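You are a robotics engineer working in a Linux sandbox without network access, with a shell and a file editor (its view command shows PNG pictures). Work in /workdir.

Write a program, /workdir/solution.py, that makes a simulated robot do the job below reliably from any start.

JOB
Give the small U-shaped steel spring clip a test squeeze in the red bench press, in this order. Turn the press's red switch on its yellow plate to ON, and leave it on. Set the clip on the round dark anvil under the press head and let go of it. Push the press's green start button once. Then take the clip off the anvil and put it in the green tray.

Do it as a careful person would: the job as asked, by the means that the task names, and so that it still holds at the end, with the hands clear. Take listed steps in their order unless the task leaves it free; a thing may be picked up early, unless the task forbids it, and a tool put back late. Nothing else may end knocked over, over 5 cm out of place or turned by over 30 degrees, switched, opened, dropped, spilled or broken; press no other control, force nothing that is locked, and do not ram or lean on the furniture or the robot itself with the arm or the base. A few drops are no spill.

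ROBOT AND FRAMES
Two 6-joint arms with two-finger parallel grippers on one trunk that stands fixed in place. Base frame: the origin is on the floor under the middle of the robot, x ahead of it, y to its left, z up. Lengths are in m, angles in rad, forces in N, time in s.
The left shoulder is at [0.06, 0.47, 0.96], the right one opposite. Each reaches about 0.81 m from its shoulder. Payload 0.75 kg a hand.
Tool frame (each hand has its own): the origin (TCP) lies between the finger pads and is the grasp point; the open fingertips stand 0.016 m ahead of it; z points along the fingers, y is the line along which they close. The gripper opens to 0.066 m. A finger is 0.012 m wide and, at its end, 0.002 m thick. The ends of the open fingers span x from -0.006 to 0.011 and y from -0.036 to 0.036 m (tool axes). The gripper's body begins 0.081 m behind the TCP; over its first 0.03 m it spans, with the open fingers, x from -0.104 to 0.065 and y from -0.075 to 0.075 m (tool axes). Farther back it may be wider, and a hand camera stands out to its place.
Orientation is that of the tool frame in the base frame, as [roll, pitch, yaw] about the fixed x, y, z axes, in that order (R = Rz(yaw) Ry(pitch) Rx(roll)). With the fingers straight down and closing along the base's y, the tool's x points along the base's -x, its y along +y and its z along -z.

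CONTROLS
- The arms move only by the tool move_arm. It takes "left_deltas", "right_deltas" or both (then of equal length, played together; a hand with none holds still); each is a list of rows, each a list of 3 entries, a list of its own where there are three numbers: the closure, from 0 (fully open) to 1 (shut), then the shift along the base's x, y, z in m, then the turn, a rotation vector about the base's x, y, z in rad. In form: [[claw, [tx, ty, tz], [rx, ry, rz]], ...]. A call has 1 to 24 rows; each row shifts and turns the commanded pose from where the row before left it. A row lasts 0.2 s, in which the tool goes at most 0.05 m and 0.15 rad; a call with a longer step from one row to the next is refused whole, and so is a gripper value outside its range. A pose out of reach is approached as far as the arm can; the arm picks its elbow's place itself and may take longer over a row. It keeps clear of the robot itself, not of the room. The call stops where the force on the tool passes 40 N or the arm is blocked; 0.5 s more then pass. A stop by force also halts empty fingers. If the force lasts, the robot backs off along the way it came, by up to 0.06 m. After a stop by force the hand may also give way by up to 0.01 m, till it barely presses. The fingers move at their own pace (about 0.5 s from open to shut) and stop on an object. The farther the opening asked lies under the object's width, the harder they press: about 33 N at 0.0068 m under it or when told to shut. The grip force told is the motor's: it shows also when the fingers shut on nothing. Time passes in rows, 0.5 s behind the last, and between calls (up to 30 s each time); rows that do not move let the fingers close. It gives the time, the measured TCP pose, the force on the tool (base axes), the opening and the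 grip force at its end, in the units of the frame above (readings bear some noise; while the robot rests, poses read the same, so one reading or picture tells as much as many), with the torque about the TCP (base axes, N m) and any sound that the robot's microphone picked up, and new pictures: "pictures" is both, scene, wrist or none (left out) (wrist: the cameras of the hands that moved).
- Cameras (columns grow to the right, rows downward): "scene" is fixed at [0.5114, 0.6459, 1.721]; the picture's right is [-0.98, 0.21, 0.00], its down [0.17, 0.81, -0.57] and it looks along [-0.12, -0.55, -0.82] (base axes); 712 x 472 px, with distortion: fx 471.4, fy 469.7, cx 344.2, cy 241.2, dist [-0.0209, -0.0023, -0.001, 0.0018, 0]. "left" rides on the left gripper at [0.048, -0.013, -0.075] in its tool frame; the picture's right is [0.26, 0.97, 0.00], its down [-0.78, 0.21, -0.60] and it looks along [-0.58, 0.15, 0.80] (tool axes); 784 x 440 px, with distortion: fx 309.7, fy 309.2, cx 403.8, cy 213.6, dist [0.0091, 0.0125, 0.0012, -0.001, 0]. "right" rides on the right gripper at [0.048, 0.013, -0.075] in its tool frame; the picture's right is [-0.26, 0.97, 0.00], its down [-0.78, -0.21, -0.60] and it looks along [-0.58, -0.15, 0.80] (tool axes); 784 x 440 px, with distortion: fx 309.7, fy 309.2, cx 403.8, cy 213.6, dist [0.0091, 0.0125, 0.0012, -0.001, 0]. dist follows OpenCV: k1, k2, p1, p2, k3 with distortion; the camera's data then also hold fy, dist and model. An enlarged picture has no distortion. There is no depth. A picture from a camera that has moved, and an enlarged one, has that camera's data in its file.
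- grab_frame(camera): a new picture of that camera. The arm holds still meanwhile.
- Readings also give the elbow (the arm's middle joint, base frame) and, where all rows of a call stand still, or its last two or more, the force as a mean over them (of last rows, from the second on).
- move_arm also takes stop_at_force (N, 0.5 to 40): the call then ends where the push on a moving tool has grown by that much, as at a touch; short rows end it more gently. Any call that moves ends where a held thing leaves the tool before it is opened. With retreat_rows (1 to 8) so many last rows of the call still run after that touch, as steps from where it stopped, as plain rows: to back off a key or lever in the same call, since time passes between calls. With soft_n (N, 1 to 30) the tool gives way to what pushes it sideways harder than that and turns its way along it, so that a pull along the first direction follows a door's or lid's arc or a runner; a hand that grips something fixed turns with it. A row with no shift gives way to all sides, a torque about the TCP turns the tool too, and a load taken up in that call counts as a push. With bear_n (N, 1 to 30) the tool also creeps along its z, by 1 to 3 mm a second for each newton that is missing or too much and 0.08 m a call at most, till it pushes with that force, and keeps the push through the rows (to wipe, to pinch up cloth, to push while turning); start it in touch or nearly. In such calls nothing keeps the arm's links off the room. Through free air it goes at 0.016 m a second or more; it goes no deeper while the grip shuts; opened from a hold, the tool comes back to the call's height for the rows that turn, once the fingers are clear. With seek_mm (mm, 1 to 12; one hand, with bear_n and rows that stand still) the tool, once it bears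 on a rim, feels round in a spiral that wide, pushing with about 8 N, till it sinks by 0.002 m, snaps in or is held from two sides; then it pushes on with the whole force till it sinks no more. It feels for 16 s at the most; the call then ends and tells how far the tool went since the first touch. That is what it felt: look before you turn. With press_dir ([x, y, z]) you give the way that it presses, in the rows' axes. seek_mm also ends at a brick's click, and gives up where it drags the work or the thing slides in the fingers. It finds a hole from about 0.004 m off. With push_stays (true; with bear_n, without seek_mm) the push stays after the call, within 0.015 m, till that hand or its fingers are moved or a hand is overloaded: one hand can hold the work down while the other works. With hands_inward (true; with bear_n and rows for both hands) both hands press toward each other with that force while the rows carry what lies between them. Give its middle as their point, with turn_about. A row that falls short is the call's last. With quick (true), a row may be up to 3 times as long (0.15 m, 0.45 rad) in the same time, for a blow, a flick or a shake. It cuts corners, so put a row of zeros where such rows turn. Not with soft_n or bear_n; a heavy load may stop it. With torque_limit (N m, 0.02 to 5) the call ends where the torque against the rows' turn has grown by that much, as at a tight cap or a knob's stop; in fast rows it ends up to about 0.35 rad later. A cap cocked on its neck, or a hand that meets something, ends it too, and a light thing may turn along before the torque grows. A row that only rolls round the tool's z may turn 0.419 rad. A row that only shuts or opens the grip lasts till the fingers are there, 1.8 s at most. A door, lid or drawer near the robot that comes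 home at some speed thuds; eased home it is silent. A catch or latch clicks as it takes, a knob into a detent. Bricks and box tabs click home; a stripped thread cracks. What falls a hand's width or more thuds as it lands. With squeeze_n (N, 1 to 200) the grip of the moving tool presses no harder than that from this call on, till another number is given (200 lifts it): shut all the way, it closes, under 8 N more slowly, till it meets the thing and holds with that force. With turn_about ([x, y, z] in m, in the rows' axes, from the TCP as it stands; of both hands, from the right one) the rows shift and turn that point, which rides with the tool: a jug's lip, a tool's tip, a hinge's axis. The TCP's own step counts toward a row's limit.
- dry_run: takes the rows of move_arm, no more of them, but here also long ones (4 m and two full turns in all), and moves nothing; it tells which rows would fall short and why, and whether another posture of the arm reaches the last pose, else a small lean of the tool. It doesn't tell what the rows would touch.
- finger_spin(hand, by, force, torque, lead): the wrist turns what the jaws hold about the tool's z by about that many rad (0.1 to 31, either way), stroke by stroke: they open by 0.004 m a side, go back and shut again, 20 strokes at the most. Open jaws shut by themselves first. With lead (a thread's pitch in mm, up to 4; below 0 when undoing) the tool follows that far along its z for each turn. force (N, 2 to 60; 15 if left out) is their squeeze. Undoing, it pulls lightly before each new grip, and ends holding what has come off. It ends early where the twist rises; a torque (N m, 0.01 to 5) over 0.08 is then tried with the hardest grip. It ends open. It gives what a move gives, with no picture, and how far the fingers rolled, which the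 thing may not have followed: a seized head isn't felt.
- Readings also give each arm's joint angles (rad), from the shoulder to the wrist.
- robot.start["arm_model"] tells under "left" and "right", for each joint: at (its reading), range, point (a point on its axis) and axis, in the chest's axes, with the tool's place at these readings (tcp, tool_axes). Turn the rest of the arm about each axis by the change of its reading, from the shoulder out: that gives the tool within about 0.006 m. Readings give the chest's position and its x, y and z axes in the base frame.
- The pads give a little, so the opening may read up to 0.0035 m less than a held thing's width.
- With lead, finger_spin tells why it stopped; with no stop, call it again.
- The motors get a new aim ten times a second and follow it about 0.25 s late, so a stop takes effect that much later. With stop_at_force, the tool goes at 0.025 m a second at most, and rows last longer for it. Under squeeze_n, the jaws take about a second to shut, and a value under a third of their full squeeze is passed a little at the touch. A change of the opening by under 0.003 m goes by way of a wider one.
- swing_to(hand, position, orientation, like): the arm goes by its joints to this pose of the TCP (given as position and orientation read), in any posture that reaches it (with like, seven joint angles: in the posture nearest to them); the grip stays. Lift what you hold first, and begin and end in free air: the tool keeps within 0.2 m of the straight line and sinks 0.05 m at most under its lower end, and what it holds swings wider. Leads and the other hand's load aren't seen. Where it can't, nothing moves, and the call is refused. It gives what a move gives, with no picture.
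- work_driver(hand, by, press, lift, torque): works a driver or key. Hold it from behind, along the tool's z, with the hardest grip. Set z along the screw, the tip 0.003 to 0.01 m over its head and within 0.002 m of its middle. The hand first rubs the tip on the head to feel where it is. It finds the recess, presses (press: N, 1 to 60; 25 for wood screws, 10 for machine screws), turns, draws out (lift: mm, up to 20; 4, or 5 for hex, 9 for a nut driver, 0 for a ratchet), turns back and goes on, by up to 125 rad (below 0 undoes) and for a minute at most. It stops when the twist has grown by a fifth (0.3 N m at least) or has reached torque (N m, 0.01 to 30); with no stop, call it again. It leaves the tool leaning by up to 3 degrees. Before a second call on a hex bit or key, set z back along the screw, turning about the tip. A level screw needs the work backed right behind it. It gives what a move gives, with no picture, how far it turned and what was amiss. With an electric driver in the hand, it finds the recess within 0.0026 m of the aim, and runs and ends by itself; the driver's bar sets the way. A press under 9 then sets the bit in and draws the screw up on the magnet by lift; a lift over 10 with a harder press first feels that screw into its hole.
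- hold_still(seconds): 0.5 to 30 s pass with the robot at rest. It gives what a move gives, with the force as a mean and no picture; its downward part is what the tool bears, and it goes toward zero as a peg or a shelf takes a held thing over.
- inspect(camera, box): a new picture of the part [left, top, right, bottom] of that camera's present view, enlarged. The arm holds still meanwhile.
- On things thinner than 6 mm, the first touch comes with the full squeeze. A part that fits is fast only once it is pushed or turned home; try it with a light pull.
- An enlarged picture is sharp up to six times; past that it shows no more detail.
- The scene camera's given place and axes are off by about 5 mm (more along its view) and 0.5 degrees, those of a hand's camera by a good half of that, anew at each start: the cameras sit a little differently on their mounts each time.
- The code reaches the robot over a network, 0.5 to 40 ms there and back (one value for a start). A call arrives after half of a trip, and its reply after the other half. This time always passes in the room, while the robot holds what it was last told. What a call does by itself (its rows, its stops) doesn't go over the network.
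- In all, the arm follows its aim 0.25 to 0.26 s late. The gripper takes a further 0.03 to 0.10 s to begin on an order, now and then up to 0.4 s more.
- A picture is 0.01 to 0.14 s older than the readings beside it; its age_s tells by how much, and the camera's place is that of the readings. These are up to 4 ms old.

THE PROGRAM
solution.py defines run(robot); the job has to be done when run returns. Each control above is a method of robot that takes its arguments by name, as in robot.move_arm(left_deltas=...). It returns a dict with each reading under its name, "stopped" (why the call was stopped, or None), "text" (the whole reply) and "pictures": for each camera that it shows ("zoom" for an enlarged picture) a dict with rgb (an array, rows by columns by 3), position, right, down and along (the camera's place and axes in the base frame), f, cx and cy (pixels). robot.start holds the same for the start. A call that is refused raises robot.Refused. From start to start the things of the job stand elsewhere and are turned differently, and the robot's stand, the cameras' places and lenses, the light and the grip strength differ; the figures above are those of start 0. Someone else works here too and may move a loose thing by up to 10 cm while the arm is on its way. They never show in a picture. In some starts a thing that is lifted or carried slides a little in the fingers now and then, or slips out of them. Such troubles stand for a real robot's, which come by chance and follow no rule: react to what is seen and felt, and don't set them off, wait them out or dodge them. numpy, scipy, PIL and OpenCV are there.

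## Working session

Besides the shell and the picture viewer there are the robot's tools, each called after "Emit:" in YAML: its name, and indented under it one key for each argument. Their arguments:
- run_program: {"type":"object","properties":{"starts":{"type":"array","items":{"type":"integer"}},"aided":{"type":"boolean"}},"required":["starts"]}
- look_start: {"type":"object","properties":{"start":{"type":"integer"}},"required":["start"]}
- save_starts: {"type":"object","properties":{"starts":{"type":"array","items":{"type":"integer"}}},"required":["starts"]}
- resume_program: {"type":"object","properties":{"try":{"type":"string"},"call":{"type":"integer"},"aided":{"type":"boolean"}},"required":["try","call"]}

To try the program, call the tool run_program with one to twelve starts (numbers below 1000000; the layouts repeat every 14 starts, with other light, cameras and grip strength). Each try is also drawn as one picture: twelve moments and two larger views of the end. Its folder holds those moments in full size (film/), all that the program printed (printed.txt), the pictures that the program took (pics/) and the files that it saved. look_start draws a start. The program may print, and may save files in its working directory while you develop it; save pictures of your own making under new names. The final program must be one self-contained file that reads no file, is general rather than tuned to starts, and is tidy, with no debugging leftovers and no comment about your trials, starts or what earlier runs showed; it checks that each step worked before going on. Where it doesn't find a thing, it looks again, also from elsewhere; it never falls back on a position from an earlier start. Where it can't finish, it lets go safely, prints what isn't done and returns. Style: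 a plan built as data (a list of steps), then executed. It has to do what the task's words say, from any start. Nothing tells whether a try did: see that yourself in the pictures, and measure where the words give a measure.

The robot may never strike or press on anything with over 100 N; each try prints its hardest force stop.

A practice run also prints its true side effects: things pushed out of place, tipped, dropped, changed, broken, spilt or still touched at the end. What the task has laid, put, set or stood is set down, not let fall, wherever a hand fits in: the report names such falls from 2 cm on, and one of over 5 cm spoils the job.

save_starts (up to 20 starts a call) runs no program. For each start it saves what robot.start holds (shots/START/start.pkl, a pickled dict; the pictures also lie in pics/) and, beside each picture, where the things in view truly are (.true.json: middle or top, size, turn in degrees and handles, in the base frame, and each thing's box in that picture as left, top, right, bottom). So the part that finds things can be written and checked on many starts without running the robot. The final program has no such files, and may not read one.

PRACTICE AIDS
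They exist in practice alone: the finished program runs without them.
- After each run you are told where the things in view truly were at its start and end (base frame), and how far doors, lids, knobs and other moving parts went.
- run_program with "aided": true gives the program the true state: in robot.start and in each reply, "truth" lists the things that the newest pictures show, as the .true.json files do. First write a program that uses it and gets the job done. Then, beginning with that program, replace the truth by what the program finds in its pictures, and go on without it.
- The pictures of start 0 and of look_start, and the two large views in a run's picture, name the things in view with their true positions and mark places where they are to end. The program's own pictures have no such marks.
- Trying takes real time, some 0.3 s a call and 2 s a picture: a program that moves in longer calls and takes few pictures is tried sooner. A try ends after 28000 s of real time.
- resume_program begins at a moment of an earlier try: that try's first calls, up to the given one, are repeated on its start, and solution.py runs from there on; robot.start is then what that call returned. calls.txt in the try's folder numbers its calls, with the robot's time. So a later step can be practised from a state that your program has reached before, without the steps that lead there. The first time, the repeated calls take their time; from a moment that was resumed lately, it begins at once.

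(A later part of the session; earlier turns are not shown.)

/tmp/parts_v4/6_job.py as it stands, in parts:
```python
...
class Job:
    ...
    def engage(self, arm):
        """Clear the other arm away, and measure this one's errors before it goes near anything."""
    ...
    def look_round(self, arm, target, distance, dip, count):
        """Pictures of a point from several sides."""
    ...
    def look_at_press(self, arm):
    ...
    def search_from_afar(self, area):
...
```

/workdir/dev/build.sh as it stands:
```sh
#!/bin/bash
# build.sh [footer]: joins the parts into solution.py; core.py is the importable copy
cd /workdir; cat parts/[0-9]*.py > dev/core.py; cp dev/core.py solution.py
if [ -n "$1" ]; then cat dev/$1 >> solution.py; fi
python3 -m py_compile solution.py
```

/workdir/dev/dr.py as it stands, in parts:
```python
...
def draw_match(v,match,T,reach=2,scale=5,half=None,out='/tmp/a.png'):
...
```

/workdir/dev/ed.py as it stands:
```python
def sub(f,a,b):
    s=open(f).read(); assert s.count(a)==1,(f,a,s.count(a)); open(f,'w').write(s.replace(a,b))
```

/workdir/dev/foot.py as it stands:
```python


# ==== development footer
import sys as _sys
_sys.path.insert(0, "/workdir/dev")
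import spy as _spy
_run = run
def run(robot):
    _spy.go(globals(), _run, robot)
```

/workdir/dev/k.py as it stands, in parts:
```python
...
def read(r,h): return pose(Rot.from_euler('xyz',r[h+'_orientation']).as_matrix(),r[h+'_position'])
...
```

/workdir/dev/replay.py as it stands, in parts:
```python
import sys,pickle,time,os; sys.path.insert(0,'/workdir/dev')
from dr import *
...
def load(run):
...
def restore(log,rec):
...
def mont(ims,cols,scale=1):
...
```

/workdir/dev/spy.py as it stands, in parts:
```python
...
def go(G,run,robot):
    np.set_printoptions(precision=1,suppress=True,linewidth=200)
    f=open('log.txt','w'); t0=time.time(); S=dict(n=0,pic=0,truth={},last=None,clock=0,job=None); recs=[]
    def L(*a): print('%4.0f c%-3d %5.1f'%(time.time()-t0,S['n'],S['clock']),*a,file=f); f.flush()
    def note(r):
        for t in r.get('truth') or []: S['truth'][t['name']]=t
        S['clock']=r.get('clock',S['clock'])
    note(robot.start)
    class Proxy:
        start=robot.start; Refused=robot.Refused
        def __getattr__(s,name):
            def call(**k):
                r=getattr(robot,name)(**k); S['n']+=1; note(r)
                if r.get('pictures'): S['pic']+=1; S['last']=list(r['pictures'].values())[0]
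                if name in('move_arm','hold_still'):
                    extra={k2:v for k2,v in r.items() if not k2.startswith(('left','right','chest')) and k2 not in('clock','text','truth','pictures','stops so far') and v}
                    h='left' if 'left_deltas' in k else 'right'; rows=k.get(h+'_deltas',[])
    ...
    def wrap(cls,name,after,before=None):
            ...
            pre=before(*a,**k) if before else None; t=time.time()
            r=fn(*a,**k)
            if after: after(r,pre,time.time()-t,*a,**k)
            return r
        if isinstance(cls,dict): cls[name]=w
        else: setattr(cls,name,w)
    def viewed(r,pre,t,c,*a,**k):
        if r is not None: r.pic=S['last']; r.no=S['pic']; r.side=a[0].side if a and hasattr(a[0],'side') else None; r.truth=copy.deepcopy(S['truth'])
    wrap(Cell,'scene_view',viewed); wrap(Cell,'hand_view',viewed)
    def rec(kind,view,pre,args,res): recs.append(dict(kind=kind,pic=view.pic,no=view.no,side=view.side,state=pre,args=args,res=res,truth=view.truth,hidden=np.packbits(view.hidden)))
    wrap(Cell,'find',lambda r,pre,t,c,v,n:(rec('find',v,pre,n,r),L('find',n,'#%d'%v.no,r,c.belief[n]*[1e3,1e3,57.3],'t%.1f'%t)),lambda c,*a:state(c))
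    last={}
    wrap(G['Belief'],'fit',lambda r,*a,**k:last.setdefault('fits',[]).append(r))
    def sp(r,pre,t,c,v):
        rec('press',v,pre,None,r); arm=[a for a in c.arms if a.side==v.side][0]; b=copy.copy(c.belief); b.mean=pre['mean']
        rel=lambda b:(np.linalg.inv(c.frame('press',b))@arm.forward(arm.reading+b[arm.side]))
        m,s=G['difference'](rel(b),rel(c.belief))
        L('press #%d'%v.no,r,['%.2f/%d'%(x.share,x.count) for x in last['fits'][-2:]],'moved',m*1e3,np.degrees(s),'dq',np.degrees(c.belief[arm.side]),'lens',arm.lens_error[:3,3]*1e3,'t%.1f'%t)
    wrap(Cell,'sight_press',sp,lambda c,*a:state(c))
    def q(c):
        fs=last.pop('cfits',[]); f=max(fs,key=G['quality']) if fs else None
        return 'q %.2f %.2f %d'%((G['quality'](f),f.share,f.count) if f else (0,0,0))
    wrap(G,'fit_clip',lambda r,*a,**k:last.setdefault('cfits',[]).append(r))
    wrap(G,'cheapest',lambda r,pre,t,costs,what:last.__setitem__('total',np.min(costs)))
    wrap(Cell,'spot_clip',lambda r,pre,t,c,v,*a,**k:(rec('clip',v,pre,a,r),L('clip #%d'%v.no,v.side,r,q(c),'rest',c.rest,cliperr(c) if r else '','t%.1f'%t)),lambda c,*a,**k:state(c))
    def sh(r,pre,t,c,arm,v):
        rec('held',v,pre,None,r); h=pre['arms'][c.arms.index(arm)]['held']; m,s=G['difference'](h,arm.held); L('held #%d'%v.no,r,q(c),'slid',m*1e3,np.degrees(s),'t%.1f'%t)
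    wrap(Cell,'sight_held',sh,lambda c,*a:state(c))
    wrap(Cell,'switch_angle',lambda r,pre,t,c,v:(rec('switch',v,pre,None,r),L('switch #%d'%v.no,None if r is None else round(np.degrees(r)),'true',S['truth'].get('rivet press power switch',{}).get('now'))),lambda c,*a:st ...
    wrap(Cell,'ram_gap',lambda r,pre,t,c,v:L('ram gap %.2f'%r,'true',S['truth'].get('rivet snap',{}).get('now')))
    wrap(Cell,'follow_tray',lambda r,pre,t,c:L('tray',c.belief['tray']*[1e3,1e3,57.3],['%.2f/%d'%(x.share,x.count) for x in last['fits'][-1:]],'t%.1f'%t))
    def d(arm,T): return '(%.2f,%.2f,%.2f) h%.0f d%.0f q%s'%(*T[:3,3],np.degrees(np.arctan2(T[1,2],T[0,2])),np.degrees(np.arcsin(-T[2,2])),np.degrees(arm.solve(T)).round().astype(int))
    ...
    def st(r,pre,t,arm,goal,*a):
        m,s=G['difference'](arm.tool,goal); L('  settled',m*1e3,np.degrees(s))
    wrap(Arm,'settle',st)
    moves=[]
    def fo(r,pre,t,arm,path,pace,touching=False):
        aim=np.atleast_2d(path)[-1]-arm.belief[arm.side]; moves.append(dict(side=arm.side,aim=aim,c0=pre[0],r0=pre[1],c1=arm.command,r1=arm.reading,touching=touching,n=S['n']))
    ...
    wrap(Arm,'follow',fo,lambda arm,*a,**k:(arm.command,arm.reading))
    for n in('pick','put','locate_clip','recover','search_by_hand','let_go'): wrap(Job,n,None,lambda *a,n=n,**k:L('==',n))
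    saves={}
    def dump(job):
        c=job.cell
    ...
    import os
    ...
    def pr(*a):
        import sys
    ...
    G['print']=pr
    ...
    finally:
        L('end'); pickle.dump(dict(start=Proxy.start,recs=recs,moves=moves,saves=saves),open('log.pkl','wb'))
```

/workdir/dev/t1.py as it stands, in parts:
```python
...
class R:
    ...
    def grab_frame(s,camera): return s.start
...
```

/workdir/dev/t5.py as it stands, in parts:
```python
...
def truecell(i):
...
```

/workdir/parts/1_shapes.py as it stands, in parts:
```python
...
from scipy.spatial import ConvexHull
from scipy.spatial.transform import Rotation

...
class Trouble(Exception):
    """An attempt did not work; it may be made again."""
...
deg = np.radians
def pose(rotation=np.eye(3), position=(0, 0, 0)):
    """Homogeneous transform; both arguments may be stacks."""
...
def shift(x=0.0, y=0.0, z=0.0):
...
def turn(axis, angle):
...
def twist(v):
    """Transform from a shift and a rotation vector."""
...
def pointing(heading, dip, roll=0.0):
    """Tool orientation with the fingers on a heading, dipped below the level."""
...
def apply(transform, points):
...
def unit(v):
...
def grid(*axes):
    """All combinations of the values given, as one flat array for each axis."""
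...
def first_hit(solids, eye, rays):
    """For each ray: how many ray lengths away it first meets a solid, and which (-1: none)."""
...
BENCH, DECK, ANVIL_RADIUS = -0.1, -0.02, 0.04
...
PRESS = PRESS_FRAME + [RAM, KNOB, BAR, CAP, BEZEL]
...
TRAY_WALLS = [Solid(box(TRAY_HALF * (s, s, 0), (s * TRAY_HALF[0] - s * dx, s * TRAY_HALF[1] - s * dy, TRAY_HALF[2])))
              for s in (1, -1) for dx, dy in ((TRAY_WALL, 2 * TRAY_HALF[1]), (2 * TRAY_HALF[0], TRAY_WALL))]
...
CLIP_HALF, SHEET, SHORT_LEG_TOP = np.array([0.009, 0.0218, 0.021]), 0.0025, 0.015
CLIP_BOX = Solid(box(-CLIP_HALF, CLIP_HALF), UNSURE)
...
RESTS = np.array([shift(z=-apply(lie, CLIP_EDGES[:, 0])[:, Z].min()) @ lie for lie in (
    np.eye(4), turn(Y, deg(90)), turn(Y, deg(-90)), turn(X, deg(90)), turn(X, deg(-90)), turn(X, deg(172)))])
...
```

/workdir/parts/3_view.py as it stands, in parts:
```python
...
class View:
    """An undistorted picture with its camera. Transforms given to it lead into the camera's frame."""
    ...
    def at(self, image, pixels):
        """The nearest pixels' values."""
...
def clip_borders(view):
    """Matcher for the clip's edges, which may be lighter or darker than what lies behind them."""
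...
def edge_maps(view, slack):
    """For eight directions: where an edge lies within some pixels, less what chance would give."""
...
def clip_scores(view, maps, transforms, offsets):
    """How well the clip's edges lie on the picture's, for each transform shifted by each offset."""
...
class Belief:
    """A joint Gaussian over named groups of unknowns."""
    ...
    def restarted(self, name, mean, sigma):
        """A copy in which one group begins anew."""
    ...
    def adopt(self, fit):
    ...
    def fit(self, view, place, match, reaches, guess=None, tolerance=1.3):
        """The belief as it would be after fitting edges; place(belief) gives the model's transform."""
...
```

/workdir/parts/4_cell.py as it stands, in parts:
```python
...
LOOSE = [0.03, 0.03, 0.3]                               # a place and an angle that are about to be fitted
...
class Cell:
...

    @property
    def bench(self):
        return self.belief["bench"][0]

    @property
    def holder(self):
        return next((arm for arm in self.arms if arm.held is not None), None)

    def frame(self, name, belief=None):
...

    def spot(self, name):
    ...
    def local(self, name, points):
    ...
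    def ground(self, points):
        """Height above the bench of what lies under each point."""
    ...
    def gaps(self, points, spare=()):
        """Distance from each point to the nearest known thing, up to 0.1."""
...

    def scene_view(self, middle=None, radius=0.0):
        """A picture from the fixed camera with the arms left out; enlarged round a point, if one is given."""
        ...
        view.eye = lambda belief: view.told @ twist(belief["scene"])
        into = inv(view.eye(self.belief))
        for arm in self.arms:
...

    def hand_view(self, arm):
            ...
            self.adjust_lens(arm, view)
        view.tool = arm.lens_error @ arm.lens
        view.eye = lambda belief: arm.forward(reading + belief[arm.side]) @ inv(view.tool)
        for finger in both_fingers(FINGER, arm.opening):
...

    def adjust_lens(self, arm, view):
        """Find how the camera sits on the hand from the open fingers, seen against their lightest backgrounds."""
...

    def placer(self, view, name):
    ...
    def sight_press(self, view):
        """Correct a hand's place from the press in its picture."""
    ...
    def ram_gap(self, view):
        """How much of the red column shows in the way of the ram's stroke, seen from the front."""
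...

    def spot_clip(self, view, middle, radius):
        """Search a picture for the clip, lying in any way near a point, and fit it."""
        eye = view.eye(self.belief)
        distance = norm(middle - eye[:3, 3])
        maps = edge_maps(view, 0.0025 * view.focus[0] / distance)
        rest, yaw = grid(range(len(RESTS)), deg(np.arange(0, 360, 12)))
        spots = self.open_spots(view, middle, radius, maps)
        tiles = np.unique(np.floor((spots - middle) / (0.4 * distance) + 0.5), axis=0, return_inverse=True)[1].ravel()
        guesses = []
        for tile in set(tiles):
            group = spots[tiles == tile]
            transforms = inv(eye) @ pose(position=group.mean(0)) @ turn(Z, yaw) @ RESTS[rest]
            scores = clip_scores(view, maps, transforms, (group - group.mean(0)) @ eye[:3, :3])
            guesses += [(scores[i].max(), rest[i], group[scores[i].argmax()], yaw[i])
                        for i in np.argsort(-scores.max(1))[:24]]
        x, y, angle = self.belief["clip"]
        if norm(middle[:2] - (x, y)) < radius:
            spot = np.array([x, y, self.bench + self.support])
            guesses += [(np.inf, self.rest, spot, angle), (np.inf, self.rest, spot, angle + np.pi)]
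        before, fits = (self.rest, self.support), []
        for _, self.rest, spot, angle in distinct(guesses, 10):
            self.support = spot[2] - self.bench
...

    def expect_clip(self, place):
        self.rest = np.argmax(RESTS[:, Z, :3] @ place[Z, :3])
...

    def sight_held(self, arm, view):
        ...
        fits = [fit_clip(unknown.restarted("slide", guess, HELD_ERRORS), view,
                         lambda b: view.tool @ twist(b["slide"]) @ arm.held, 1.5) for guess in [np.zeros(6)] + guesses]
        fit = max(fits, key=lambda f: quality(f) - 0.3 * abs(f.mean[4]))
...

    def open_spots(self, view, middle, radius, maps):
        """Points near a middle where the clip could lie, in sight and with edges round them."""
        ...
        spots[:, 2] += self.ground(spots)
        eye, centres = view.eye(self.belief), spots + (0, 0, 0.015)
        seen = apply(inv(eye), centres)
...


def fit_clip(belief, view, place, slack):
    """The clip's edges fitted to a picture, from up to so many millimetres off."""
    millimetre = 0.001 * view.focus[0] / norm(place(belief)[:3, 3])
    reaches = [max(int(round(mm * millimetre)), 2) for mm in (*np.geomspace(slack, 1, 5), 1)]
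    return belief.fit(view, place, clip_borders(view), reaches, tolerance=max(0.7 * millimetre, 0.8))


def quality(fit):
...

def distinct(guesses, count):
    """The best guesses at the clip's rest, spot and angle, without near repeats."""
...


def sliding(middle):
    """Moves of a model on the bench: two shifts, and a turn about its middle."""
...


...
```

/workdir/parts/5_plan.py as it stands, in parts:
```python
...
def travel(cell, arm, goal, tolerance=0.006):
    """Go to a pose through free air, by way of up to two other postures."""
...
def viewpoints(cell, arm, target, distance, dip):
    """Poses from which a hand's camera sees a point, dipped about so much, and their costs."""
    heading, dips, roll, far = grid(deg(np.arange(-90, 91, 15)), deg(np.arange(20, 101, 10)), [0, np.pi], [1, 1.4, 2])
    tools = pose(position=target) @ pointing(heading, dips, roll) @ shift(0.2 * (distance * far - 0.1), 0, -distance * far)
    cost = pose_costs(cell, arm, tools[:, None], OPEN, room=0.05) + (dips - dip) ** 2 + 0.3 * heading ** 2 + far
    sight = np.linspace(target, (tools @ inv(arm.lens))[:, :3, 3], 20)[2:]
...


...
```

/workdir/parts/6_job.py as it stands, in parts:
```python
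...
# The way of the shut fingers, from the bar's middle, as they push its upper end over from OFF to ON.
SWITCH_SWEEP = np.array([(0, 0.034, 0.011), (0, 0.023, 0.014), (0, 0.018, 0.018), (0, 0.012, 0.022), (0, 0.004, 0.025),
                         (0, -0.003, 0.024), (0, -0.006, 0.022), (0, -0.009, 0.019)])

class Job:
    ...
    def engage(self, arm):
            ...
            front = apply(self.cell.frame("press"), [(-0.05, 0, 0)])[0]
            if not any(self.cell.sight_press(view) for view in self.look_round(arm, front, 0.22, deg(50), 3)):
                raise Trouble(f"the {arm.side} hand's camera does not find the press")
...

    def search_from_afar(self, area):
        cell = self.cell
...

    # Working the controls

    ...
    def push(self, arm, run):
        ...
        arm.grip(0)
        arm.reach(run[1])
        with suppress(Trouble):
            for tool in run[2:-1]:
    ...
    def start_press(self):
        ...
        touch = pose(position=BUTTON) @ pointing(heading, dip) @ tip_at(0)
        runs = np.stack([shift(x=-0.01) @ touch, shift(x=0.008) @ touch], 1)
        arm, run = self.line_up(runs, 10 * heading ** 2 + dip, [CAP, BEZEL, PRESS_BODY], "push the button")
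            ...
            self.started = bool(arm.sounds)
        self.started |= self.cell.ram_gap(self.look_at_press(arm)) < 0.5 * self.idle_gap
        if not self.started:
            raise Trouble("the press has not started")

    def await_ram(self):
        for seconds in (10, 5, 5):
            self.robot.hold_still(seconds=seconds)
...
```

View /tmp/v.png

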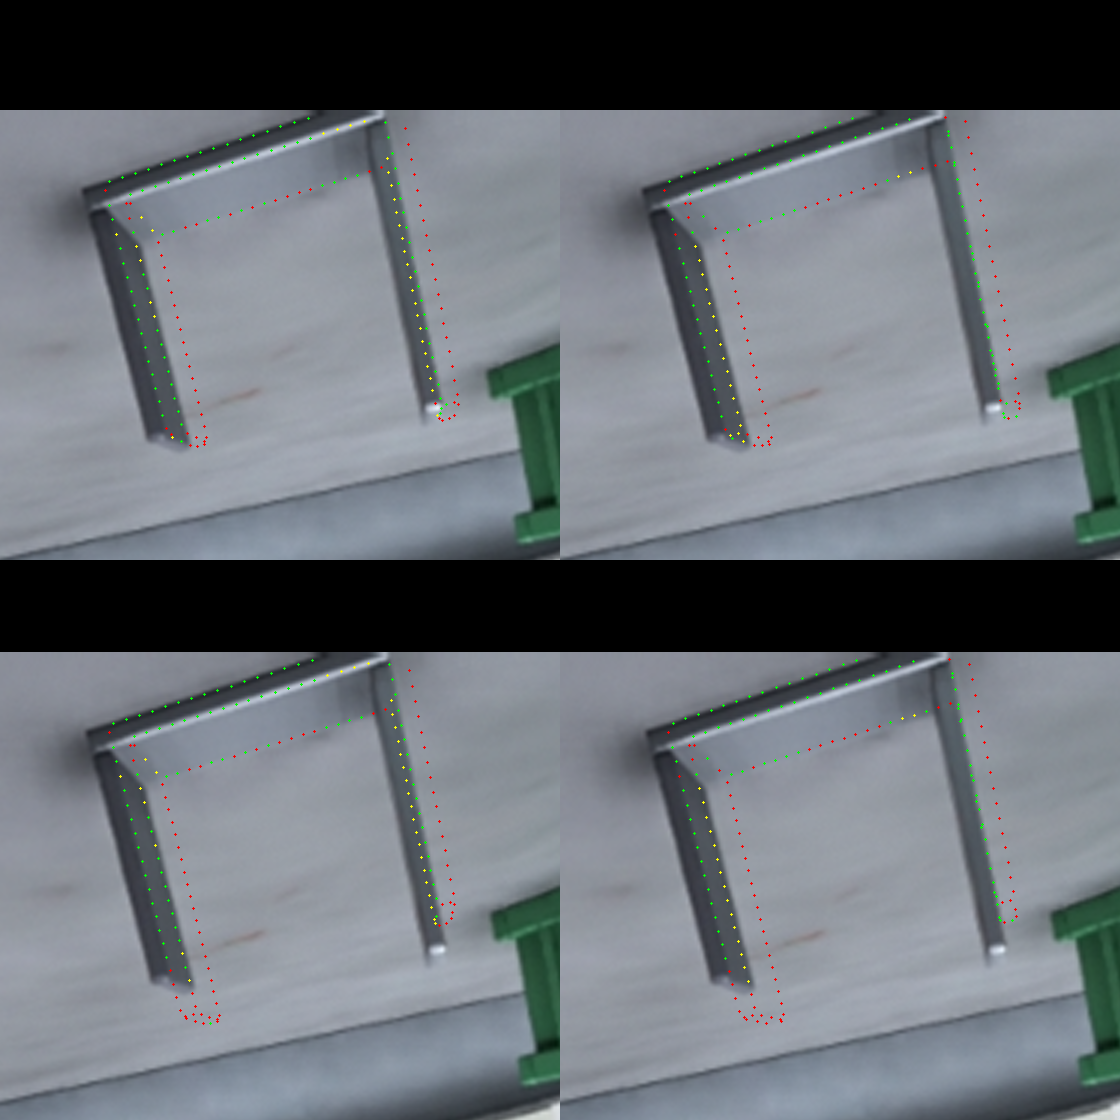

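```bash
cd /workdir && cat > /tmp/e.py <<'E'
import sys; sys.path.insert(0,'/workdir/dev')
from ed import sub
f='parts/4_cell.py'
s=open(f).read()
a=s.index('    def scene_view('); b=s.index('        into = inv(view.eye(self.belief))')
s=s[:a]+'''    def scene_view(self):
        """A picture from the fixed camera with the arms left out."""
        view = View(self.robot.grab_frame(camera="scene")["pictures"]["scene"])
        view.camera, view.eye = "scene", lambda belief: view.told @ twist(belief["scene"])
'''+s[b:]
a=s.index('    def spot_clip('); b=s.index('    def expect_clip(')
s=s[:a]+'''    def spot_clip(self, view, middle, radius, least=0.25):
        """Search a picture for the clip, lying in any way near a point, and fit it with at least some quality."""
        def fitted(rest, spot, angle, slack):
            trial = copy.copy(self)
            trial.rest, trial.support = rest, spot[2] - self.bench
            trial.belief = self.belief.restarted("clip", (*spot[:2], angle), LOOSE)
            trial.fit = fit_clip(trial.belief, view, trial.placer(view, "clip"), slack)
            trial.belief.adopt(trial.fit)
            return trial
        guesses = self.clip_guesses(view, middle, radius)
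        if norm(middle[:2] - self.belief["clip"][:2]) < radius:
            guesses += [(self.rest, self.foot, self.belief["clip"][2] + flip) for flip in (0, np.pi)]
        trials = sorted((fitted(*guess, 4) for guess in guesses), key=lambda t: -quality(t.fit))
        for trial in trials[:3]:                # a fit may have caught on the wrong face of the sheet
            angle = trial.belief["clip"][2]
            steps = apply(turn(Z, angle + deg([0, 90, 180, 270])), [(SHEET, 0, 0)])[:, 0]
            trials += [fitted(trial.rest, trial.foot + step, angle, 1.5) for step in steps]
        best = max(trials, key=lambda t: quality(t.fit), default=None)
        if best is None or quality(best.fit) < least or best.fit.share < 0.55:
            self.known.discard("clip")
            return False
        self.rest, self.support = best.rest, best.support
        self.belief.adopt(best.fit)
        self.known.add("clip")
        return True

    def clip_guesses(self, view, middle, radius):
        """Rests, spots and angles near a point at which the clip's edges lie best on the picture's."""
        eye = view.eye(self.belief)
        distance = norm(middle - eye[:3, 3])
        maps = edge_maps(view, 0.0025 * view.focus[0] / distance)
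        rest, yaw = grid(range(len(RESTS)), deg(np.arange(0, 360, 12)))
        spots = self.open_spots(view, middle, radius, maps)
        tiles = np.unique(np.rint((spots - middle) / (0.4 * distance)), axis=0, return_inverse=True)[1].ravel()
        scored, guesses = [], []
        for tile in set(tiles):
            group = spots[tiles == tile]
            transforms = inv(eye) @ pose(position=group.mean(0)) @ turn(Z, yaw) @ RESTS[rest]
            scores = clip_scores(view, maps, transforms, (group - group.mean(0)) @ eye[:3, :3])
            scored += zip(scores.max(1), rest, group[scores.argmax(1)], yaw)
        for _, *new in sorted(scored, key=lambda s: -s[0]):
            if len(guesses) < 8 and not any(new[0] == old[0] and norm(new[1] - old[1]) < 0.004
                                            and np.cos(new[2] - old[2]) > 0.95 for old in guesses):
                guesses.append(new)
        return guesses

'''+s[b:]
a=s.index('def distinct('); b=s.index('def sliding(')
s=s[:a]+s[b:]
a=s.index('        eye, centres = view.eye(self.belief), spots + (0, 0, 0.015)'); b=s.index('def fit_clip(')
s=s[:a]+'''        eye = view.eye(self.belief)
        pixels = view.pixels(apply(inv(eye), spots + (0, 0, 0.015)))
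        size = int(0.05 * view.focus[0] / norm(middle - eye[:3, 3])) + 1
        edges = np.array([view.at(cv2.blur(m, (size, size)), pixels) for m in maps])
        spots = spots[np.max([np.minimum(edges, np.roll(edges, k, 0)) for k in (3, 4)], (0, 1)) > 0.01]
        return spots[self.in_sight(view, spots) & (self.gaps(spots + (0, 0, 0.015), [CLIP_BOX]) > 0.006)]

    def in_sight(self, view, spots):
        """Whether a clip lying on each spot would show in a picture."""
        eye = view.eye(self.belief)
        seen = apply(inv(eye), spots + (0, 0, 0.015))
        shows = (seen[:, 2] > 0.04) & view.shows(view.pixels(seen))
        for name, solids in (("press", PRESS), ("tray", TRAY_WALLS)):
            start = self.local(name, [eye[:3, 3]])[0]
            shows &= first_hit(solids, start, self.local(name, spots + (0, 0, 0.025)) - start)[0] > 1
        return shows


'''+s[b:]
open(f,'w').write(s)
sub(f,'''        view.tool = arm.lens_error @ arm.lens
''','''        view.camera, view.tool = arm.side, arm.lens_error @ arm.lens
''')
sub(f,'''    def adjust_lens(self''','''    def enlarged(self, view, middle, radius):
        """A new picture of the part of a view round a point; None if that lies outside."""
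        seen = apply(inv(view.eye(self.belief)), [middle])[0]
        half = max(radius * view.focus[0] / max(seen[2], 0.1), 45) * np.array([1.2, 0.9])
        low, high = (np.clip(view.pixels(seen) + s * half, 0, view.size - 1) for s in (-1, 1))
        if (high - low).min() < 40:
            return None
        zoom = View(self.robot.inspect(camera=view.camera, box=[int(v) for v in (*low, *high)])["pictures"]["zoom"])
        scale = zoom.focus / view.focus
        zoom.hidden = cv2.warpAffine(view.hidden, np.c_[np.diag(scale), zoom.centre - scale * view.centre],
                                     zoom.size.tolist())
        zoom.eye = view.eye
        return zoom

    def adjust_lens(self''')
sub(f,'''    @property
    def holder(self):''','''    @property
    def foot(self):
        """The point of the ground under the clip."""
        return np.array([*self.belief["clip"][:2], self.bench + self.support])

    @property
    def holder(self):''')
E
python3 /tmp/e.py && bash dev/build.sh foot.py && cat > dev/t23.py <<'E'
# clip fits on logged pictures, with the expectation shaken
from replay import *
rng=np.random.default_rng(0); out=[]
for run in sys.argv[1:]:
    log=load(run)
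    for rec in log['recs']:
        if rec['kind']!='clip' or not (rec['res'] or rec['side']): continue
        u=rec['truth'].get('u-shaped spacer'); a=rec['truth'].get('rivet anvil')
        c,v,arm=restore(log,rec); d=rng.normal(size=3)*[.003,.003,.08]; c.belief['clip'][:]+=d*bool(c.belief['clip'].any()); fs=[]
        ad=c.belief.adopt; c.belief.adopt=lambda f:(fs.append(f),ad(f))
        Belief.__deepcopy__=lambda s,m:(lambda o:(vars(o).update(slots=s.slots,mean=s.mean.copy(),cov=s.cov.copy()),o)[1])(object.__new__(Belief))
        t=time.process_time(); ok=c.spot_clip(v,rec['args'][0]+(*d[:2],0),rec['args'][1]); t=time.process_time()-t; del c.belief.adopt
        if not ok: print(run,rec['no'],'FAIL was',rec['res']); continue
        e=1e3*(c.local('press',[c.spot('clip')])[0]-(np.array(u['centre'])-a['top'])); y=(np.degrees(c.belief['clip'][2]-c.belief['press'][2])-u['yaw']+90)%180-90
        out.append((fs[-1].share,quality(fs[-1]),norm(e),abs(y),t))
        if fs[-1].share<.66 or norm(e)>5.5 or abs(y)>4 or c.rest: print(run,rec['no'],rec['side'],'%.2f %.2f'%out[-1][:2],c.rest,e,'%.1f'%y,u.get('tilt'))
print(len(out),np.mean(out,0).round(2).tolist())
E
(python3 dev/t23.py 014_start4 014_start8 014_start9 014_start11 014_start13 > /tmp/o1 &  python3 dev/t23.py 015_start21 015_start22 015_start31 015_start29 015_start25 > /tmp/o2; wait); cat /tmp/o1 /tmp/o2
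```

```text
014_start4 16 right 0.65 0.49 4 [ 8.6 16.9  0.8] 0.8 0
014_start4 17 right 0.70 0.56 0 [5.1 8.9 0. ] 0.5 0
014_start4 37 left 0.81 0.73 0 [1.1 7.9 0. ] -0.5 0
014_start8 3 None 0.86 0.65 0 [-1.3  5.4  0. ] -0.0 0
74 [0.82, 0.73, 2.46, 0.55, 1.0]
015_start21 14 right 0.61 0.31 0 [-1.3  0.4  0. ] 0.4 0
015_start21 19 left 0.82 0.50 5 [ 2.1  1.1 -2.9] -0.0 0
015_start31 14 left 0.64 0.44 0 [-2.1 -0.4  0.1] -1.9 0
015_start31 15 left 0.76 0.68 0 [-5.8 -0.3  0. ] -1.3 0
015_start25 29 right 0.68 0.47 4 [3.  1.4 0.8] -0.0 0
67 [0.81, 0.69, 1.97, 0.41, 1.09]
```

```bash
cd /workdir && grep -h "clip #16 \|clip #17 " runs/014_start4/log.txt | cut -c1-150; grep -h "clip #19 " runs/015_start21/log.txt| cut -c1-150; grep -h "clip #29 " runs/015_start25/log.txt| cut -c1-150; cat > /tmp/a.py <<'E'
import sys; sys.path.insert(0,'/workdir/dev')
from replay import *
ims=[]; old=core.fit_clip
for run,no in (('014_start4',16),('015_start21',19),('015_start25',29)):
    log=load(run); rec=[r for r in log['recs'] if r['no']==no and r['kind']=='clip'][0]
    c,v,arm=restore(log,rec); L=[]
    def fc(b,vv,place,slack):
        f=old(b,vv,place,slack); k=copy.copy(b); k.mean=f.mean; rest=[x.cell_contents for x in place.__closure__ if isinstance(x.cell_contents,Cell)][0].rest
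        L.append((quality(f),f.share,f.count,rest,slack,place(k))); return f
    core.fit_clip=fc
    c.spot_clip(v,*rec['args'][:2]); L.sort(key=lambda l:-l[0]); print(run,[('%.2f %.2f %d r%d'%l[:4]) for l in L[:7]])
    ims.append(Image.fromarray(v.rgb).resize((560,314)))
    for l in (L[0],[l for l in L if (l[3]==0)!=(L[0][3]==0)][0]): ims.append(draw_match(v,clip_borders(v),l[5],2,3,280,None))
mont(ims,3,.8)
E
python3 /tmp/a.py
```

```text
 285 c69  149.9 clip #16 right True q 0.55 0.70 184 rest 0 err [ 6.8 12.8  0. ] yaw -179.7 (true [-121.  375.  -79.] 105.0 tilt 0) t4.9
 299 c71  154.0 clip #17 right True q 0.35 0.59 188 rest 0 err [-0.8 15.9  0. ] yaw -4.9 (true [-121.  375.  -79.] 105.0 tilt 0) t8.4
1143 c50  128.8 clip #19 left True q 0.45 0.76 123 rest 0 err [-0.7  1.4  0. ] yaw 0.5 (true [ 51. 164. -79.] 70.0 tilt 0) t11.7
1379 c100 299.7 clip #29 right True q 0.77 0.81 186 rest 0 err [0.5 0.3 0. ] yaw -0.2 (true [ 2.  1. 21.] 0.0 tilt 0) t6.5
014_start4 ['0.54 0.70 184 r0', '0.53 0.69 181 r0', '0.48 0.65 193 r4', '0.43 0.63 189 r3', '0.30 0.57 179 r4', '0.29 0.56 185 r0', '0.25 0.54 176 r3']
015_start21 ['0.48 0.79 124 r0', '0.48 0.79 124 r0', '0.46 0.78 122 r0', '0.45 0.77 124 r0', '0.38 0.81 91 r5', '0.32 0.74 95 r5', '0.31 0.73 95 r5']
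015_start25 ['0.92 0.89 188 r0', '0.92 0.89 188 r0', '0.77 0.80 192 r0', '0.77 0.81 186 r0', '0.77 0.81 186 r0', '0.77 0.81 186 r0', '0.77 0.81 186 r0']
```

View /tmp/v.png

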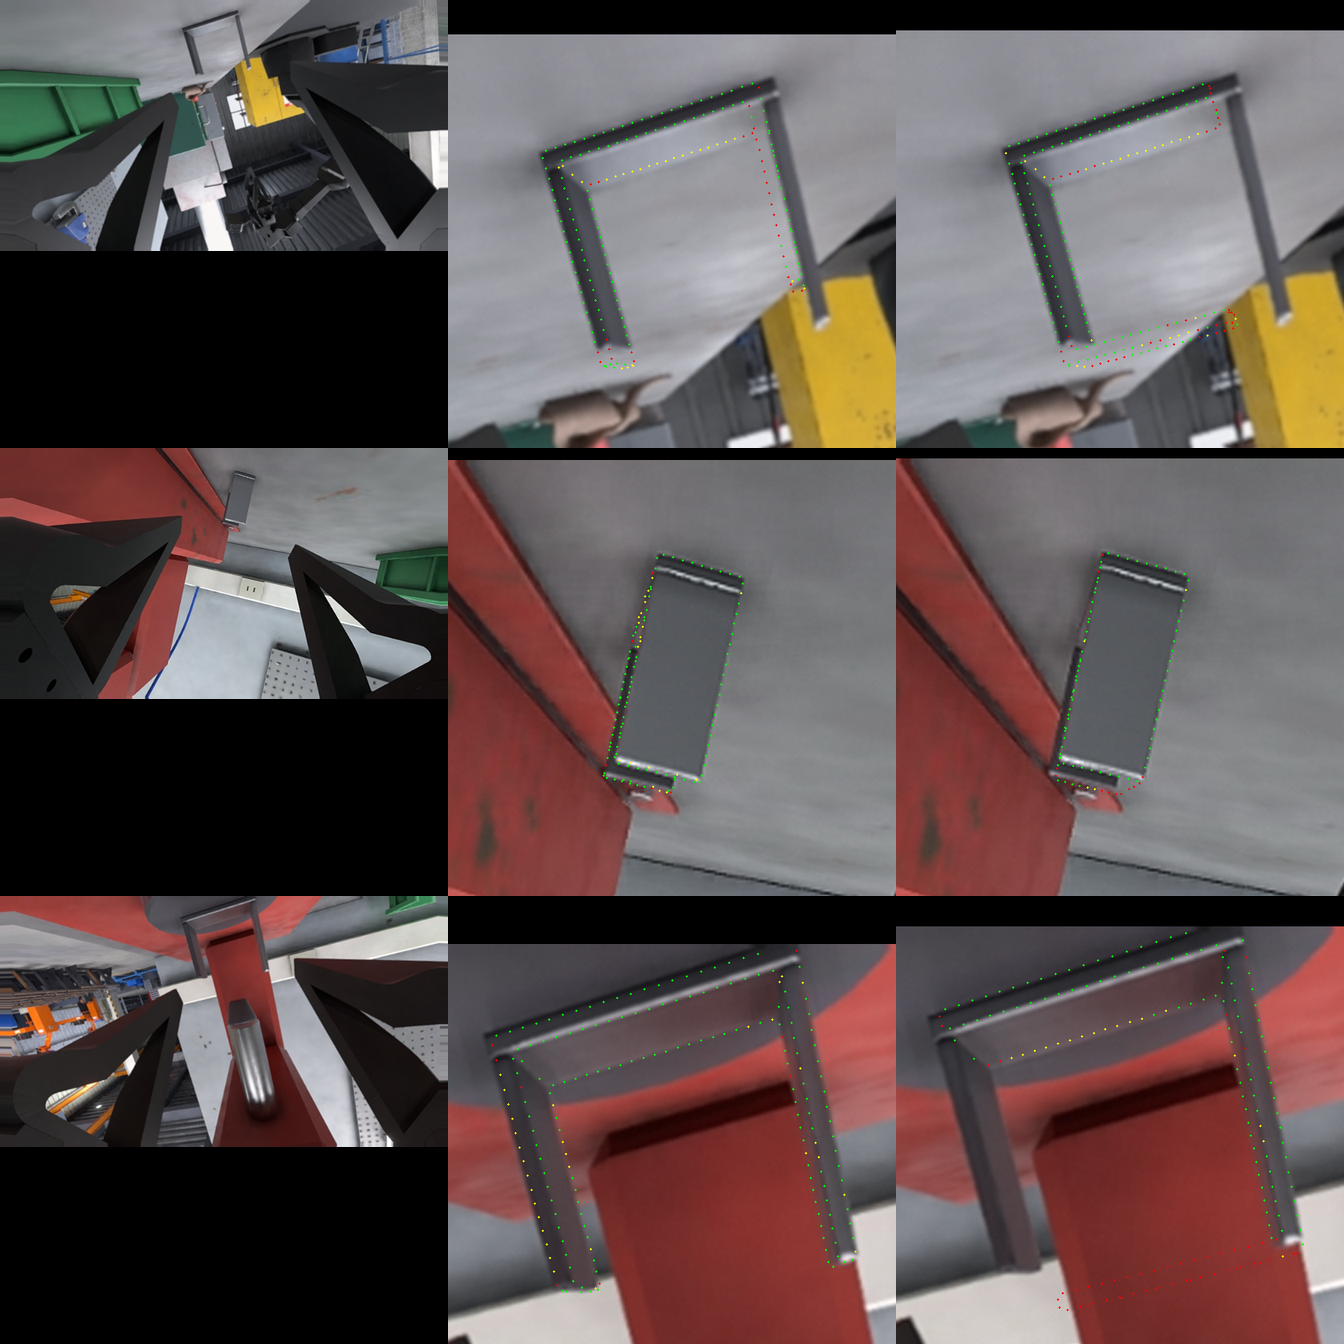

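```bash
cd /workdir && cat > /tmp/e.py <<'E'
import sys; sys.path.insert(0,'/workdir/dev')
from ed import sub
f='parts/4_cell.py'
s=open(f).read()
a=s.index('        def fitted(rest, spot, angle, slack):'); b=s.index('        if best is None or quality(best.fit) < least')
s=s[:a]+'''        eye = view.eye(self.belief)
        maps = edge_maps(view, 0.0012 * view.focus[0] / norm(middle - eye[:3, 3]))
        across = np.arange(-0.005, 0.0051, 0.001)
        x, y, deeper = grid(across, across, np.arange(-0.012, 0.0121, 0.004))
        guesses, trials = self.clip_guesses(view, middle, radius), []
        if norm(middle[:2] - self.belief["clip"][:2]) < radius:
            guesses += [(self.rest, self.foot, self.belief["clip"][2] + flip) for flip in (0, np.pi)]
        for rest, spot, angle in guesses:
            turned = inv(eye) @ pose(position=spot) @ turn(Z, angle + deg(np.arange(-9, 10, 3))) @ RESTS[rest]
            offsets = np.c_[x, y, 0 * x] + deeper[:, None] * unit(turned[0, :3, 3])
            scores = clip_scores(view, maps, turned, offsets) - 30 * np.abs(deeper) / 10
            i, j = np.unravel_index(scores.argmax(), scores.shape)
            trial = copy.copy(self)
            trial.rest, trial.support = rest, spot[2] - self.bench
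            trial.belief = self.belief.restarted("clip", (*spot[:2], angle), LOOSE)
            trial.fit = fit_clip(trial.belief, view, trial.placer(view, "clip"), pose(position=offsets[j]) @ turned[i])
            trials.append(trial)
        best = max(trials, key=lambda t: quality(t.fit) + 0.1 * (t.rest == self.rest), default=None)
'''+s[b:]
open(f,'w').write(s)
sub(f,'''def fit_clip(belief, view, place, slack):
    """The clip's edges fitted to a picture, from up to so many millimetres off."""''','''def fit_clip(belief, view, place, guess=None):
    """The clip's edges fitted to a picture, from nearly the right place."""''')
sub(f,'''(*np.geomspace(slack, 1, 5), 1)]
    return belief.fit(view, place, clip_borders(view), reaches, tolerance=max(0.7 * millimetre, 0.8))''','''(1.5, 1.5, 1.2, 1, 1)]
    return belief.fit(view, place, clip_borders(view), reaches, guess, max(0.7 * millimetre, 0.8))''')
sub(f,'''@ arm.held, 1.5) for guess''','''@ arm.held) for guess''')
E
python3 /tmp/e.py && bash dev/build.sh foot.py && (python3 dev/t23.py 014_start4 014_start8 014_start9 014_start11 014_start13 > /tmp/o1 &  python3 dev/t23.py 015_start21 015_start22 015_start31 015_start29 015_start25 > /tmp/o2; wait); cat /tmp/o1 /tmp/o2
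```

```text
014_start4 16 right 0.87 0.90 0 [5.8 1.3 0. ] -1.4 0
014_start4 37 left 0.80 0.72 0 [1.2 8.  0. ] -0.5 0
014_start8 3 None 0.86 0.65 0 [-1.3  5.4  0. ] -0.0 0
74 [0.82, 0.73, 2.25, 0.52, 0.96]
015_start21 14 right 0.60 0.30 0 [-1.3  0.3  0. ] 0.4 0
015_start31 14 left 0.64 0.44 0 [-1.7 -0.2  0. ] -1.5 0
015_start31 15 left 0.76 0.68 0 [-6.1 -0.4  0. ] -1.1 0
67 [0.8, 0.69, 1.93, 0.42, 1.02]
```

```bash
cd /workdir && for r in runs/014_start{9,4,13} runs/015_start{21,22,25,30}; do echo $r; grep -A40 "===== push" $r/log.txt | grep -E "ram gap|click|touch err|stopped" | cut -c1-175 | head -7; done; grep -h -A12 "switch #" runs/015_start30/log.txt | grep -E "touch|switch|settled" | cut -c1-150 | head -30
```

```text
runs/014_start9
 366 c80  177.3 ram gap 1.00 true 0.0
 372 c84  185.3      move_arm r 3 claw 1.00 w 0.2 F [-21.5 -19.    9.4] {'heard': 'click'}
 372 c84  185.3    touch err [-0.8 -0.  -0.3 -0.6 -0.4 -0.1] [ 6.  -0.9  2.3] {'er switch': 90.0, 'rt button': 0.004, 'ivet snap': 0.0158}
 384 c87  189.0 ram gap 0.00 true 0.0523
 400 c89  201.2 ram gap 1.00 true 0.0
runs/014_start4
 382 c92  201.1 ram gap 1.00 true 0.0
 388 c95  208.2      move_arm r 3 claw 1.00 w 0.0 F [-25.3 -14.9  10.7] {'heard': 'click'}
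 388 c95  208.2    touch err [-1.1  0.3 -0.2 -1.  -0.1 -0.2] [ 6.  -0.9  1. ] {'er switch': 90.0, 'rt button': 0.004, 'ivet snap': 0.011}
 401 c98  211.0 ram gap 0.00 true 0.0523
 419 c100 223.3 ram gap 1.00 true 0.0
runs/014_start13
 369 c87  188.2 ram gap 1.00 true 0.0
 375 c90  195.5      move_arm r 4 claw 1.00 w 0.0 F [-19.7 -16.2   6.2] {'heard': 'click'}
 375 c90  195.5    touch err [-1.  -0.  -0.1 -0.5 -0.2  0.1] [ 6.6 -4.1  1.3] {'er switch': 90.0, 'rt button': 0.004, 'ivet snap': 0.0123}
 383 c93  198.3 ram gap 0.00 true 0.0523
 402 c95  210.5 ram gap 1.00 true 0.0
runs/015_start21
1471 c97  354.5 ram gap 1.00 true 0.0
1481 c100 367.6      move_arm r 3 claw 1.00 w 0.0 F [-24.5 -13.6   9. ] {'heard': 'click'}
1481 c100 367.6    touch err [-0.8  0.4 -0.7 -0.1 -0.  -0.4] [ 5.5 -0.6  1.1] {'er switch': 90.0, 'rt button': 0.004, 'ivet snap': 0.0}
1490 c103 372.1 ram gap 1.00 true 0.0
1506 c105 386.4 ram gap 1.00 true 0.0
runs/015_start22
1322 c85  261.4 ram gap 1.00 true 0.0
1335 c88  278.5      move_arm r 3 claw 1.00 w 0.0 F [-20.8 -21.1   8.3] {'heard': 'click'}
1335 c88  278.5    touch err [-0.9  0.1 -0.6  0.4 -0.3 -1.1] [ 6.4 -2.9  0.6] {'er switch': 90.0, 'rt button': 0.004, 'ivet snap': 0.0108}
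1351 c91  283.4 ram gap 0.00 true 0.0484
1370 c93  302.7 ram gap 1.00 true 0.0
runs/015_start25
1240 c86  209.7 ram gap 1.00 true 0.0
1248 c89  220.4      move_arm r 3 claw 1.00 w 0.1 F [-23.4 -19.8   8.3] {'heard': 'click'}
1248 c89  220.4    touch err [-1.  -0.1 -0.3 -0.7 -0.6 -0.4] [ 5.8 -1.1  2.3] {'er switch': 90.0, 'rt button': 0.004, 'ivet snap': 0.0105}
1259 c92  225.0 ram gap 0.00 true 0.0523
1276 c94  240.3 ram gap 1.00 true 0.0
runs/015_start30
 351 c71  143.7 ram gap 1.00 true 0.0
 356 c74  150.7      move_arm r 3 claw 1.00 w 0.0 F [-21.3 -18.7   7.6] {'heard': 'click'}
 356 c74  150.7    touch err [-1.   0.1 -0.4 -0.7 -0.6 -0.5] [ 7.  -0.7  1.7] {'er switch': 90.0, 'rt button': 0.004, 'ivet snap': 0.0108}
 368 c77  153.6 ram gap 0.00 true 0.0523
 388 c79  165.9 ram gap 1.00 true 0.0
 122 c16   42.8 switch #6 -44 true 0.0
 127 c19   49.0   settled [-0.2  1.1  0.4] [ 0.2 -0.  -0.2]
 127 c20   50.0    touch err [-0.1 -0.1  0.4  0.1 -0.2  0. ] [-0.5 -1.6 -1.9] {'er switch': 0.0, 'rt button': -0.0, 'ivet snap': 0.0}
 128 c21   50.9    touch err [-0.1  0.   0.3  0.1 -0.1  0.2] [-0.2 -1.5 -2.2] {'er switch': 0.0, 'rt button': -0.0, 'ivet snap': 0.0}
 130 c22   51.9    touch err [-0.1  0.1  0.4  0.   0.2  0.3] [ 0.2 -3.3 -3.2] {'er switch': 2.2, 'rt button': -0.0, 'ivet snap': 0.0}
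 131 c23   52.8    touch err [-0.3  0.2  0.7 -0.2  0.1  0.6] [ 1.  -4.8 -5.3] {'er switch': 11.0, 'rt button': -0.0, 'ivet snap': 0.0}
 146 c29   59.1 switch #7 -12 true 34.4
 146 c29   59.1 PRINT Trouble, trying to turn the switch to ON: the switch is not seen at ON.
 146 c29   59.1 ===== turn the switch to ON
 165 c32   70.8   settled [-1.6 -0.3 -0.5] [-0.4  0.1  0. ]
 174 c33   70.8 switch #8 -14 true 34.4
 179 c36   77.7   settled [-1.1 -1.2 -1.7] [-0.2  0.1 -0.1]
 180 c37   78.9    touch err [ 0.1 -0.   0.6 -0.2 -0.1  0.3] [-0.9 -1.8 -2.5] {'er switch': 34.4, 'rt button': -0.0, 'ivet snap': 0.0}
 181 c38   79.8    touch err [ 0.1  0.3  0.1 -0.3  0.   0.2] [-0.2 -0.5 -3. ] {'er switch': 34.4, 'rt button': -0.0, 'ivet snap': 0.0}
 182 c39   80.8    touch err [ 0.1  0.1  0.4 -0.2 -0.   0.2] [-0.7 -1.1 -2.9] {'er switch': 34.4, 'rt button': -0.0, 'ivet snap': 0.0}
 183 c40   81.7    touch err [-0.1  0.   0.6  0.  -0.2  0. ] [-0.1 -2.8 -3.6] {'er switch': 48.3, 'rt button': -0.0, 'ivet snap': 0.0}
 194 c46   87.4 switch #9 44 true 90.0
 228 c49   99.6   settled [ 1.1 -0.9 -0.7] [-0.  -0.2 -0.4]
 237 c51  103.1   settled [-1.3  2.5  2.7] [ 0.3 -0.2  0.3]
```

```bash
cd /workdir && cat > /tmp/e.py <<'E'
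import sys; sys.path.insert(0,'/workdir/dev')
from ed import sub
sub('parts/4_cell.py',''' - 30 * np.abs(deeper) / 10''','')
sub('parts/1_shapes.py','''from scipy.spatial.transform''','''from scipy.spatial.distance import cdist
from scipy.spatial.transform''')
f='parts/5_plan.py'
sub(f,'''    tools = pose(position=target) @ pointing(heading, dips, roll) @ shift(0.2 * (distance * far - 0.1), 0, -distance * far)
''','''    tools = pose(position=target) @ pointing(heading, dips, roll) @ shift(0.4 * distance * far, 0, -distance * far)
''')
f='parts/6_job.py'
s=open(f).read()
a=s.index('    def search_from_afar('); b=s.index('    # Working the controls')
s=s[:a]+'''    def look_by_hand(self, spot):
        """A picture of a spot from whichever hand gets there best, each time from another side."""
        arm = min(self.cell.arms, key=lambda a: viewpoints(self.cell, a, spot, 0.2, deg(70))[1].min())
        self.engage(arm)
        for view in self.look_round(arm, spot, 0.2, deg(70), 1):
            self.cell.sight_press(view)
            arm.sore.append(arm.joints)
            return view
        return self.cell.scene_view()

    def search(self, view, spot):
        """Look for the clip in an enlarged part of a view, and make sure of it in a larger enlargement."""
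        cell = self.cell
        for radius, reach, least in ((0.15, 0.125, 0.25), (0.05, 0.012, 0.4)):
            zoom = cell.enlarged(view, spot, radius)
            if zoom is None or not cell.spot_clip(zoom, spot, reach, least):
                cell.known.discard("clip")
                return False
            spot = cell.spot("clip")
        return True

    def locate_clip(self):
        """Look wherever the clip is most likely: with the fixed camera if that shows the place, else with a hand."""
        cell = self.cell
        spots = np.stack(grid(np.arange(-0.2, 0.25, 0.03), np.arange(-0.5, 0.9, 0.03), [BENCH]), -1)
        spots = apply(cell.frame("press"), spots)
        spots[:, Z] += cell.ground(spots)
        spots = spots[cell.gaps(spots + (0, 0, 0.015)) > 0.006]
        last = cell.foot if cell.belief["clip"].any() else (cell.spot("press") + cell.spot("tray")) / 2 - (0.1, 0, 0)
        odds, unseen = 1 / (1 + (norm((spots - last)[:, :2], axis=1) / 0.12) ** 4), np.ones(len(spots))
        near = np.exp(-(cdist(spots, spots) / 0.12) ** 4)
        for _ in range(12):
            view = cell.scene_view()
            from_afar, by_hand = (near * odds * unseen * cell.in_sight(view, spots)).sum(1), (near * odds).sum(1)
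            if from_afar.max() > 0.3 * by_hand.max():
                best = from_afar.argmax()
                unseen *= 1 - near[best] * cell.in_sight(view, spots)
            else:
                best = by_hand.argmax()
                view = self.look_by_hand(spots[best])
            if self.search(view, spots[best]):
                return
            odds *= 1 - near[best] * np.where(cell.in_sight(view, spots), 0.9, 0.3)
        raise Trouble("the clip is not to be seen")

'''+s[b:]
open(f,'w').write(s)
sub(f,'''self.look_round(arm, front, 0.22, deg(50), 3)''','''self.look_round(arm, front, 0.2, deg(60), 3)''')
sub(f,'''SWITCH_SWEEP = np.array([(0, 0.034, 0.011), (0, 0.023, 0.014), (0, 0.018, 0.018), (0, 0.012, 0.022), (0, 0.004, 0.025),
                         (0, -0.003, 0.024), (0, -0.006, 0.022), (0, -0.009, 0.019)])''',
'''SWITCH_SWEEP = np.array([(0, 34, 9.5), (0, 23, 12.5), (0, 18, 16.5), (0, 12, 20.5), (0, 4, 23.5), (0, -3, 22.5),
                         (0, -6, 20.5), (0, -9, 17.5)]) / 1000''')
sub(f,'''        arm.reach(run[1])
''','''        arm.reach(run[1], 0.0018)
''')
sub(f,'''shift(x=0.008) @ touch''','''shift(x=0.007) @ touch''')
sub(f,'''        self.started |= self.cell.ram_gap(self.look_at_press(arm)) < 0.5 * self.idle_gap
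        if not self.started:
            raise Trouble("the press has not started")
''','''        if self.cell.ram_gap(self.look_at_press(arm)) < 0.5 * self.idle_gap:
            self.started = True
        elif self.started:
            print("The button clicked, but the ram was not seen to come down.")
        else:
            raise Trouble("the press has not started")
''')
sub(f,'''for seconds in (10, 5, 5):''','''for seconds in (6, 3, 3, 8):''')
f='dev/spy.py'
sub(f,"""wrap(Cell,'scene_view',viewed); wrap(Cell,'hand_view',viewed)""","""wrap(Cell,'scene_view',viewed); wrap(Cell,'hand_view',viewed)
    def zoomed(r,pre,t,c,v,m,rad):
        if r is not None: r.pic=S['last']; r.no=S['pic']; r.side=v.side; r.truth=copy.deepcopy(S['truth'])
    wrap(Cell,'enlarged',zoomed)""")
sub(f,"""'search_by_hand'""","""'look_by_hand'""")
sub(f,"""lambda r,pre,t,costs,what:last.__setitem__('total',np.min(costs))""","""lambda r,pre,t,costs,what:last.__setitem__('total',float(np.min(costs)))""")
sub(f,"""    def sp(r,pre,t,c,v):
""","""    def sp(r,pre,t,c,v):
        if not v.side: return
""")
sub(f,"""for x in last['fits'][-2:]],'moved'""","""for x in last['fits'][-1:]],'moved'""")
sub(f,"""L('end');""","""L('end cpu %.0f thread %.0f'%(time.process_time()-c0[0],time.thread_time()-c0[1]));""")
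sub(f,"""    note(robot.start)
    class Proxy""","""    note(robot.start); c0=time.process_time(),time.thread_time()
    class Proxy""")
E
python3 /tmp/e.py && bash dev/build.sh foot.py && cat > dev/t24.py <<'E'
# travel timing and viewpoints, offline
from t5 import *
for i in (0,1,5):
    c=truecell(i); front=apply(c.frame('press'),[(-.05,0,0)])[0]
    for arm in c.arms:
        arm.follow=lambda q,p,arm=arm:(print('     leg',np.degrees(q).round().astype(int),p),setattr(arm,'reading',q)); arm.settle=lambda *a:0
        t=time.process_time(); tools,cost=viewpoints(c,arm,front,.2,deg(60)); T=tools[cost.argmin()]; t1=time.process_time()
        travel(c,arm,T); print(i,arm.side,T[:3,3]*100,np.degrees(np.arcsin(-T[2,2])),'%.1f'%cost.min(),'t %.2f %.2f'%(t1-t,time.process_time()-t1))
E
python3 dev/t24.py
```

```text
     leg [ 76  29  57 -30  67  51] 0.04
0 left [ 29.6  -7.5 106.2] 49.999999999999986 1.8 t 0.04 0.20
     leg [ 59 -17 107 -22  69  48] 0.04
0 right [ 29.6 -21.4 109.3] 59.999999999999986 1.7 t 0.05 0.27
     leg [ 85  13  72 -28  84  70] 0.04
1 left [ 19.6   2.4 109.3] 59.999999999999986 1.8 t 0.04 0.26
     leg [ 84   4  83 -28  82  71] 0.02
1 right [ 19.6  -6.4 109.3] 59.999999999999986 1.8 t 0.04 0.37
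     leg [ 70  42  45 -36  56  50] 0.04
5 left [ 38.3 -11.8 102.7] 40.00000000000001 2.1 t 0.02 0.16
     leg [ 37 -11 101 -12  62  25] 0.04
5 right [ 39.6 -26.4 109.3] 59.999999999999986 1.7 t 0.05 0.23
```

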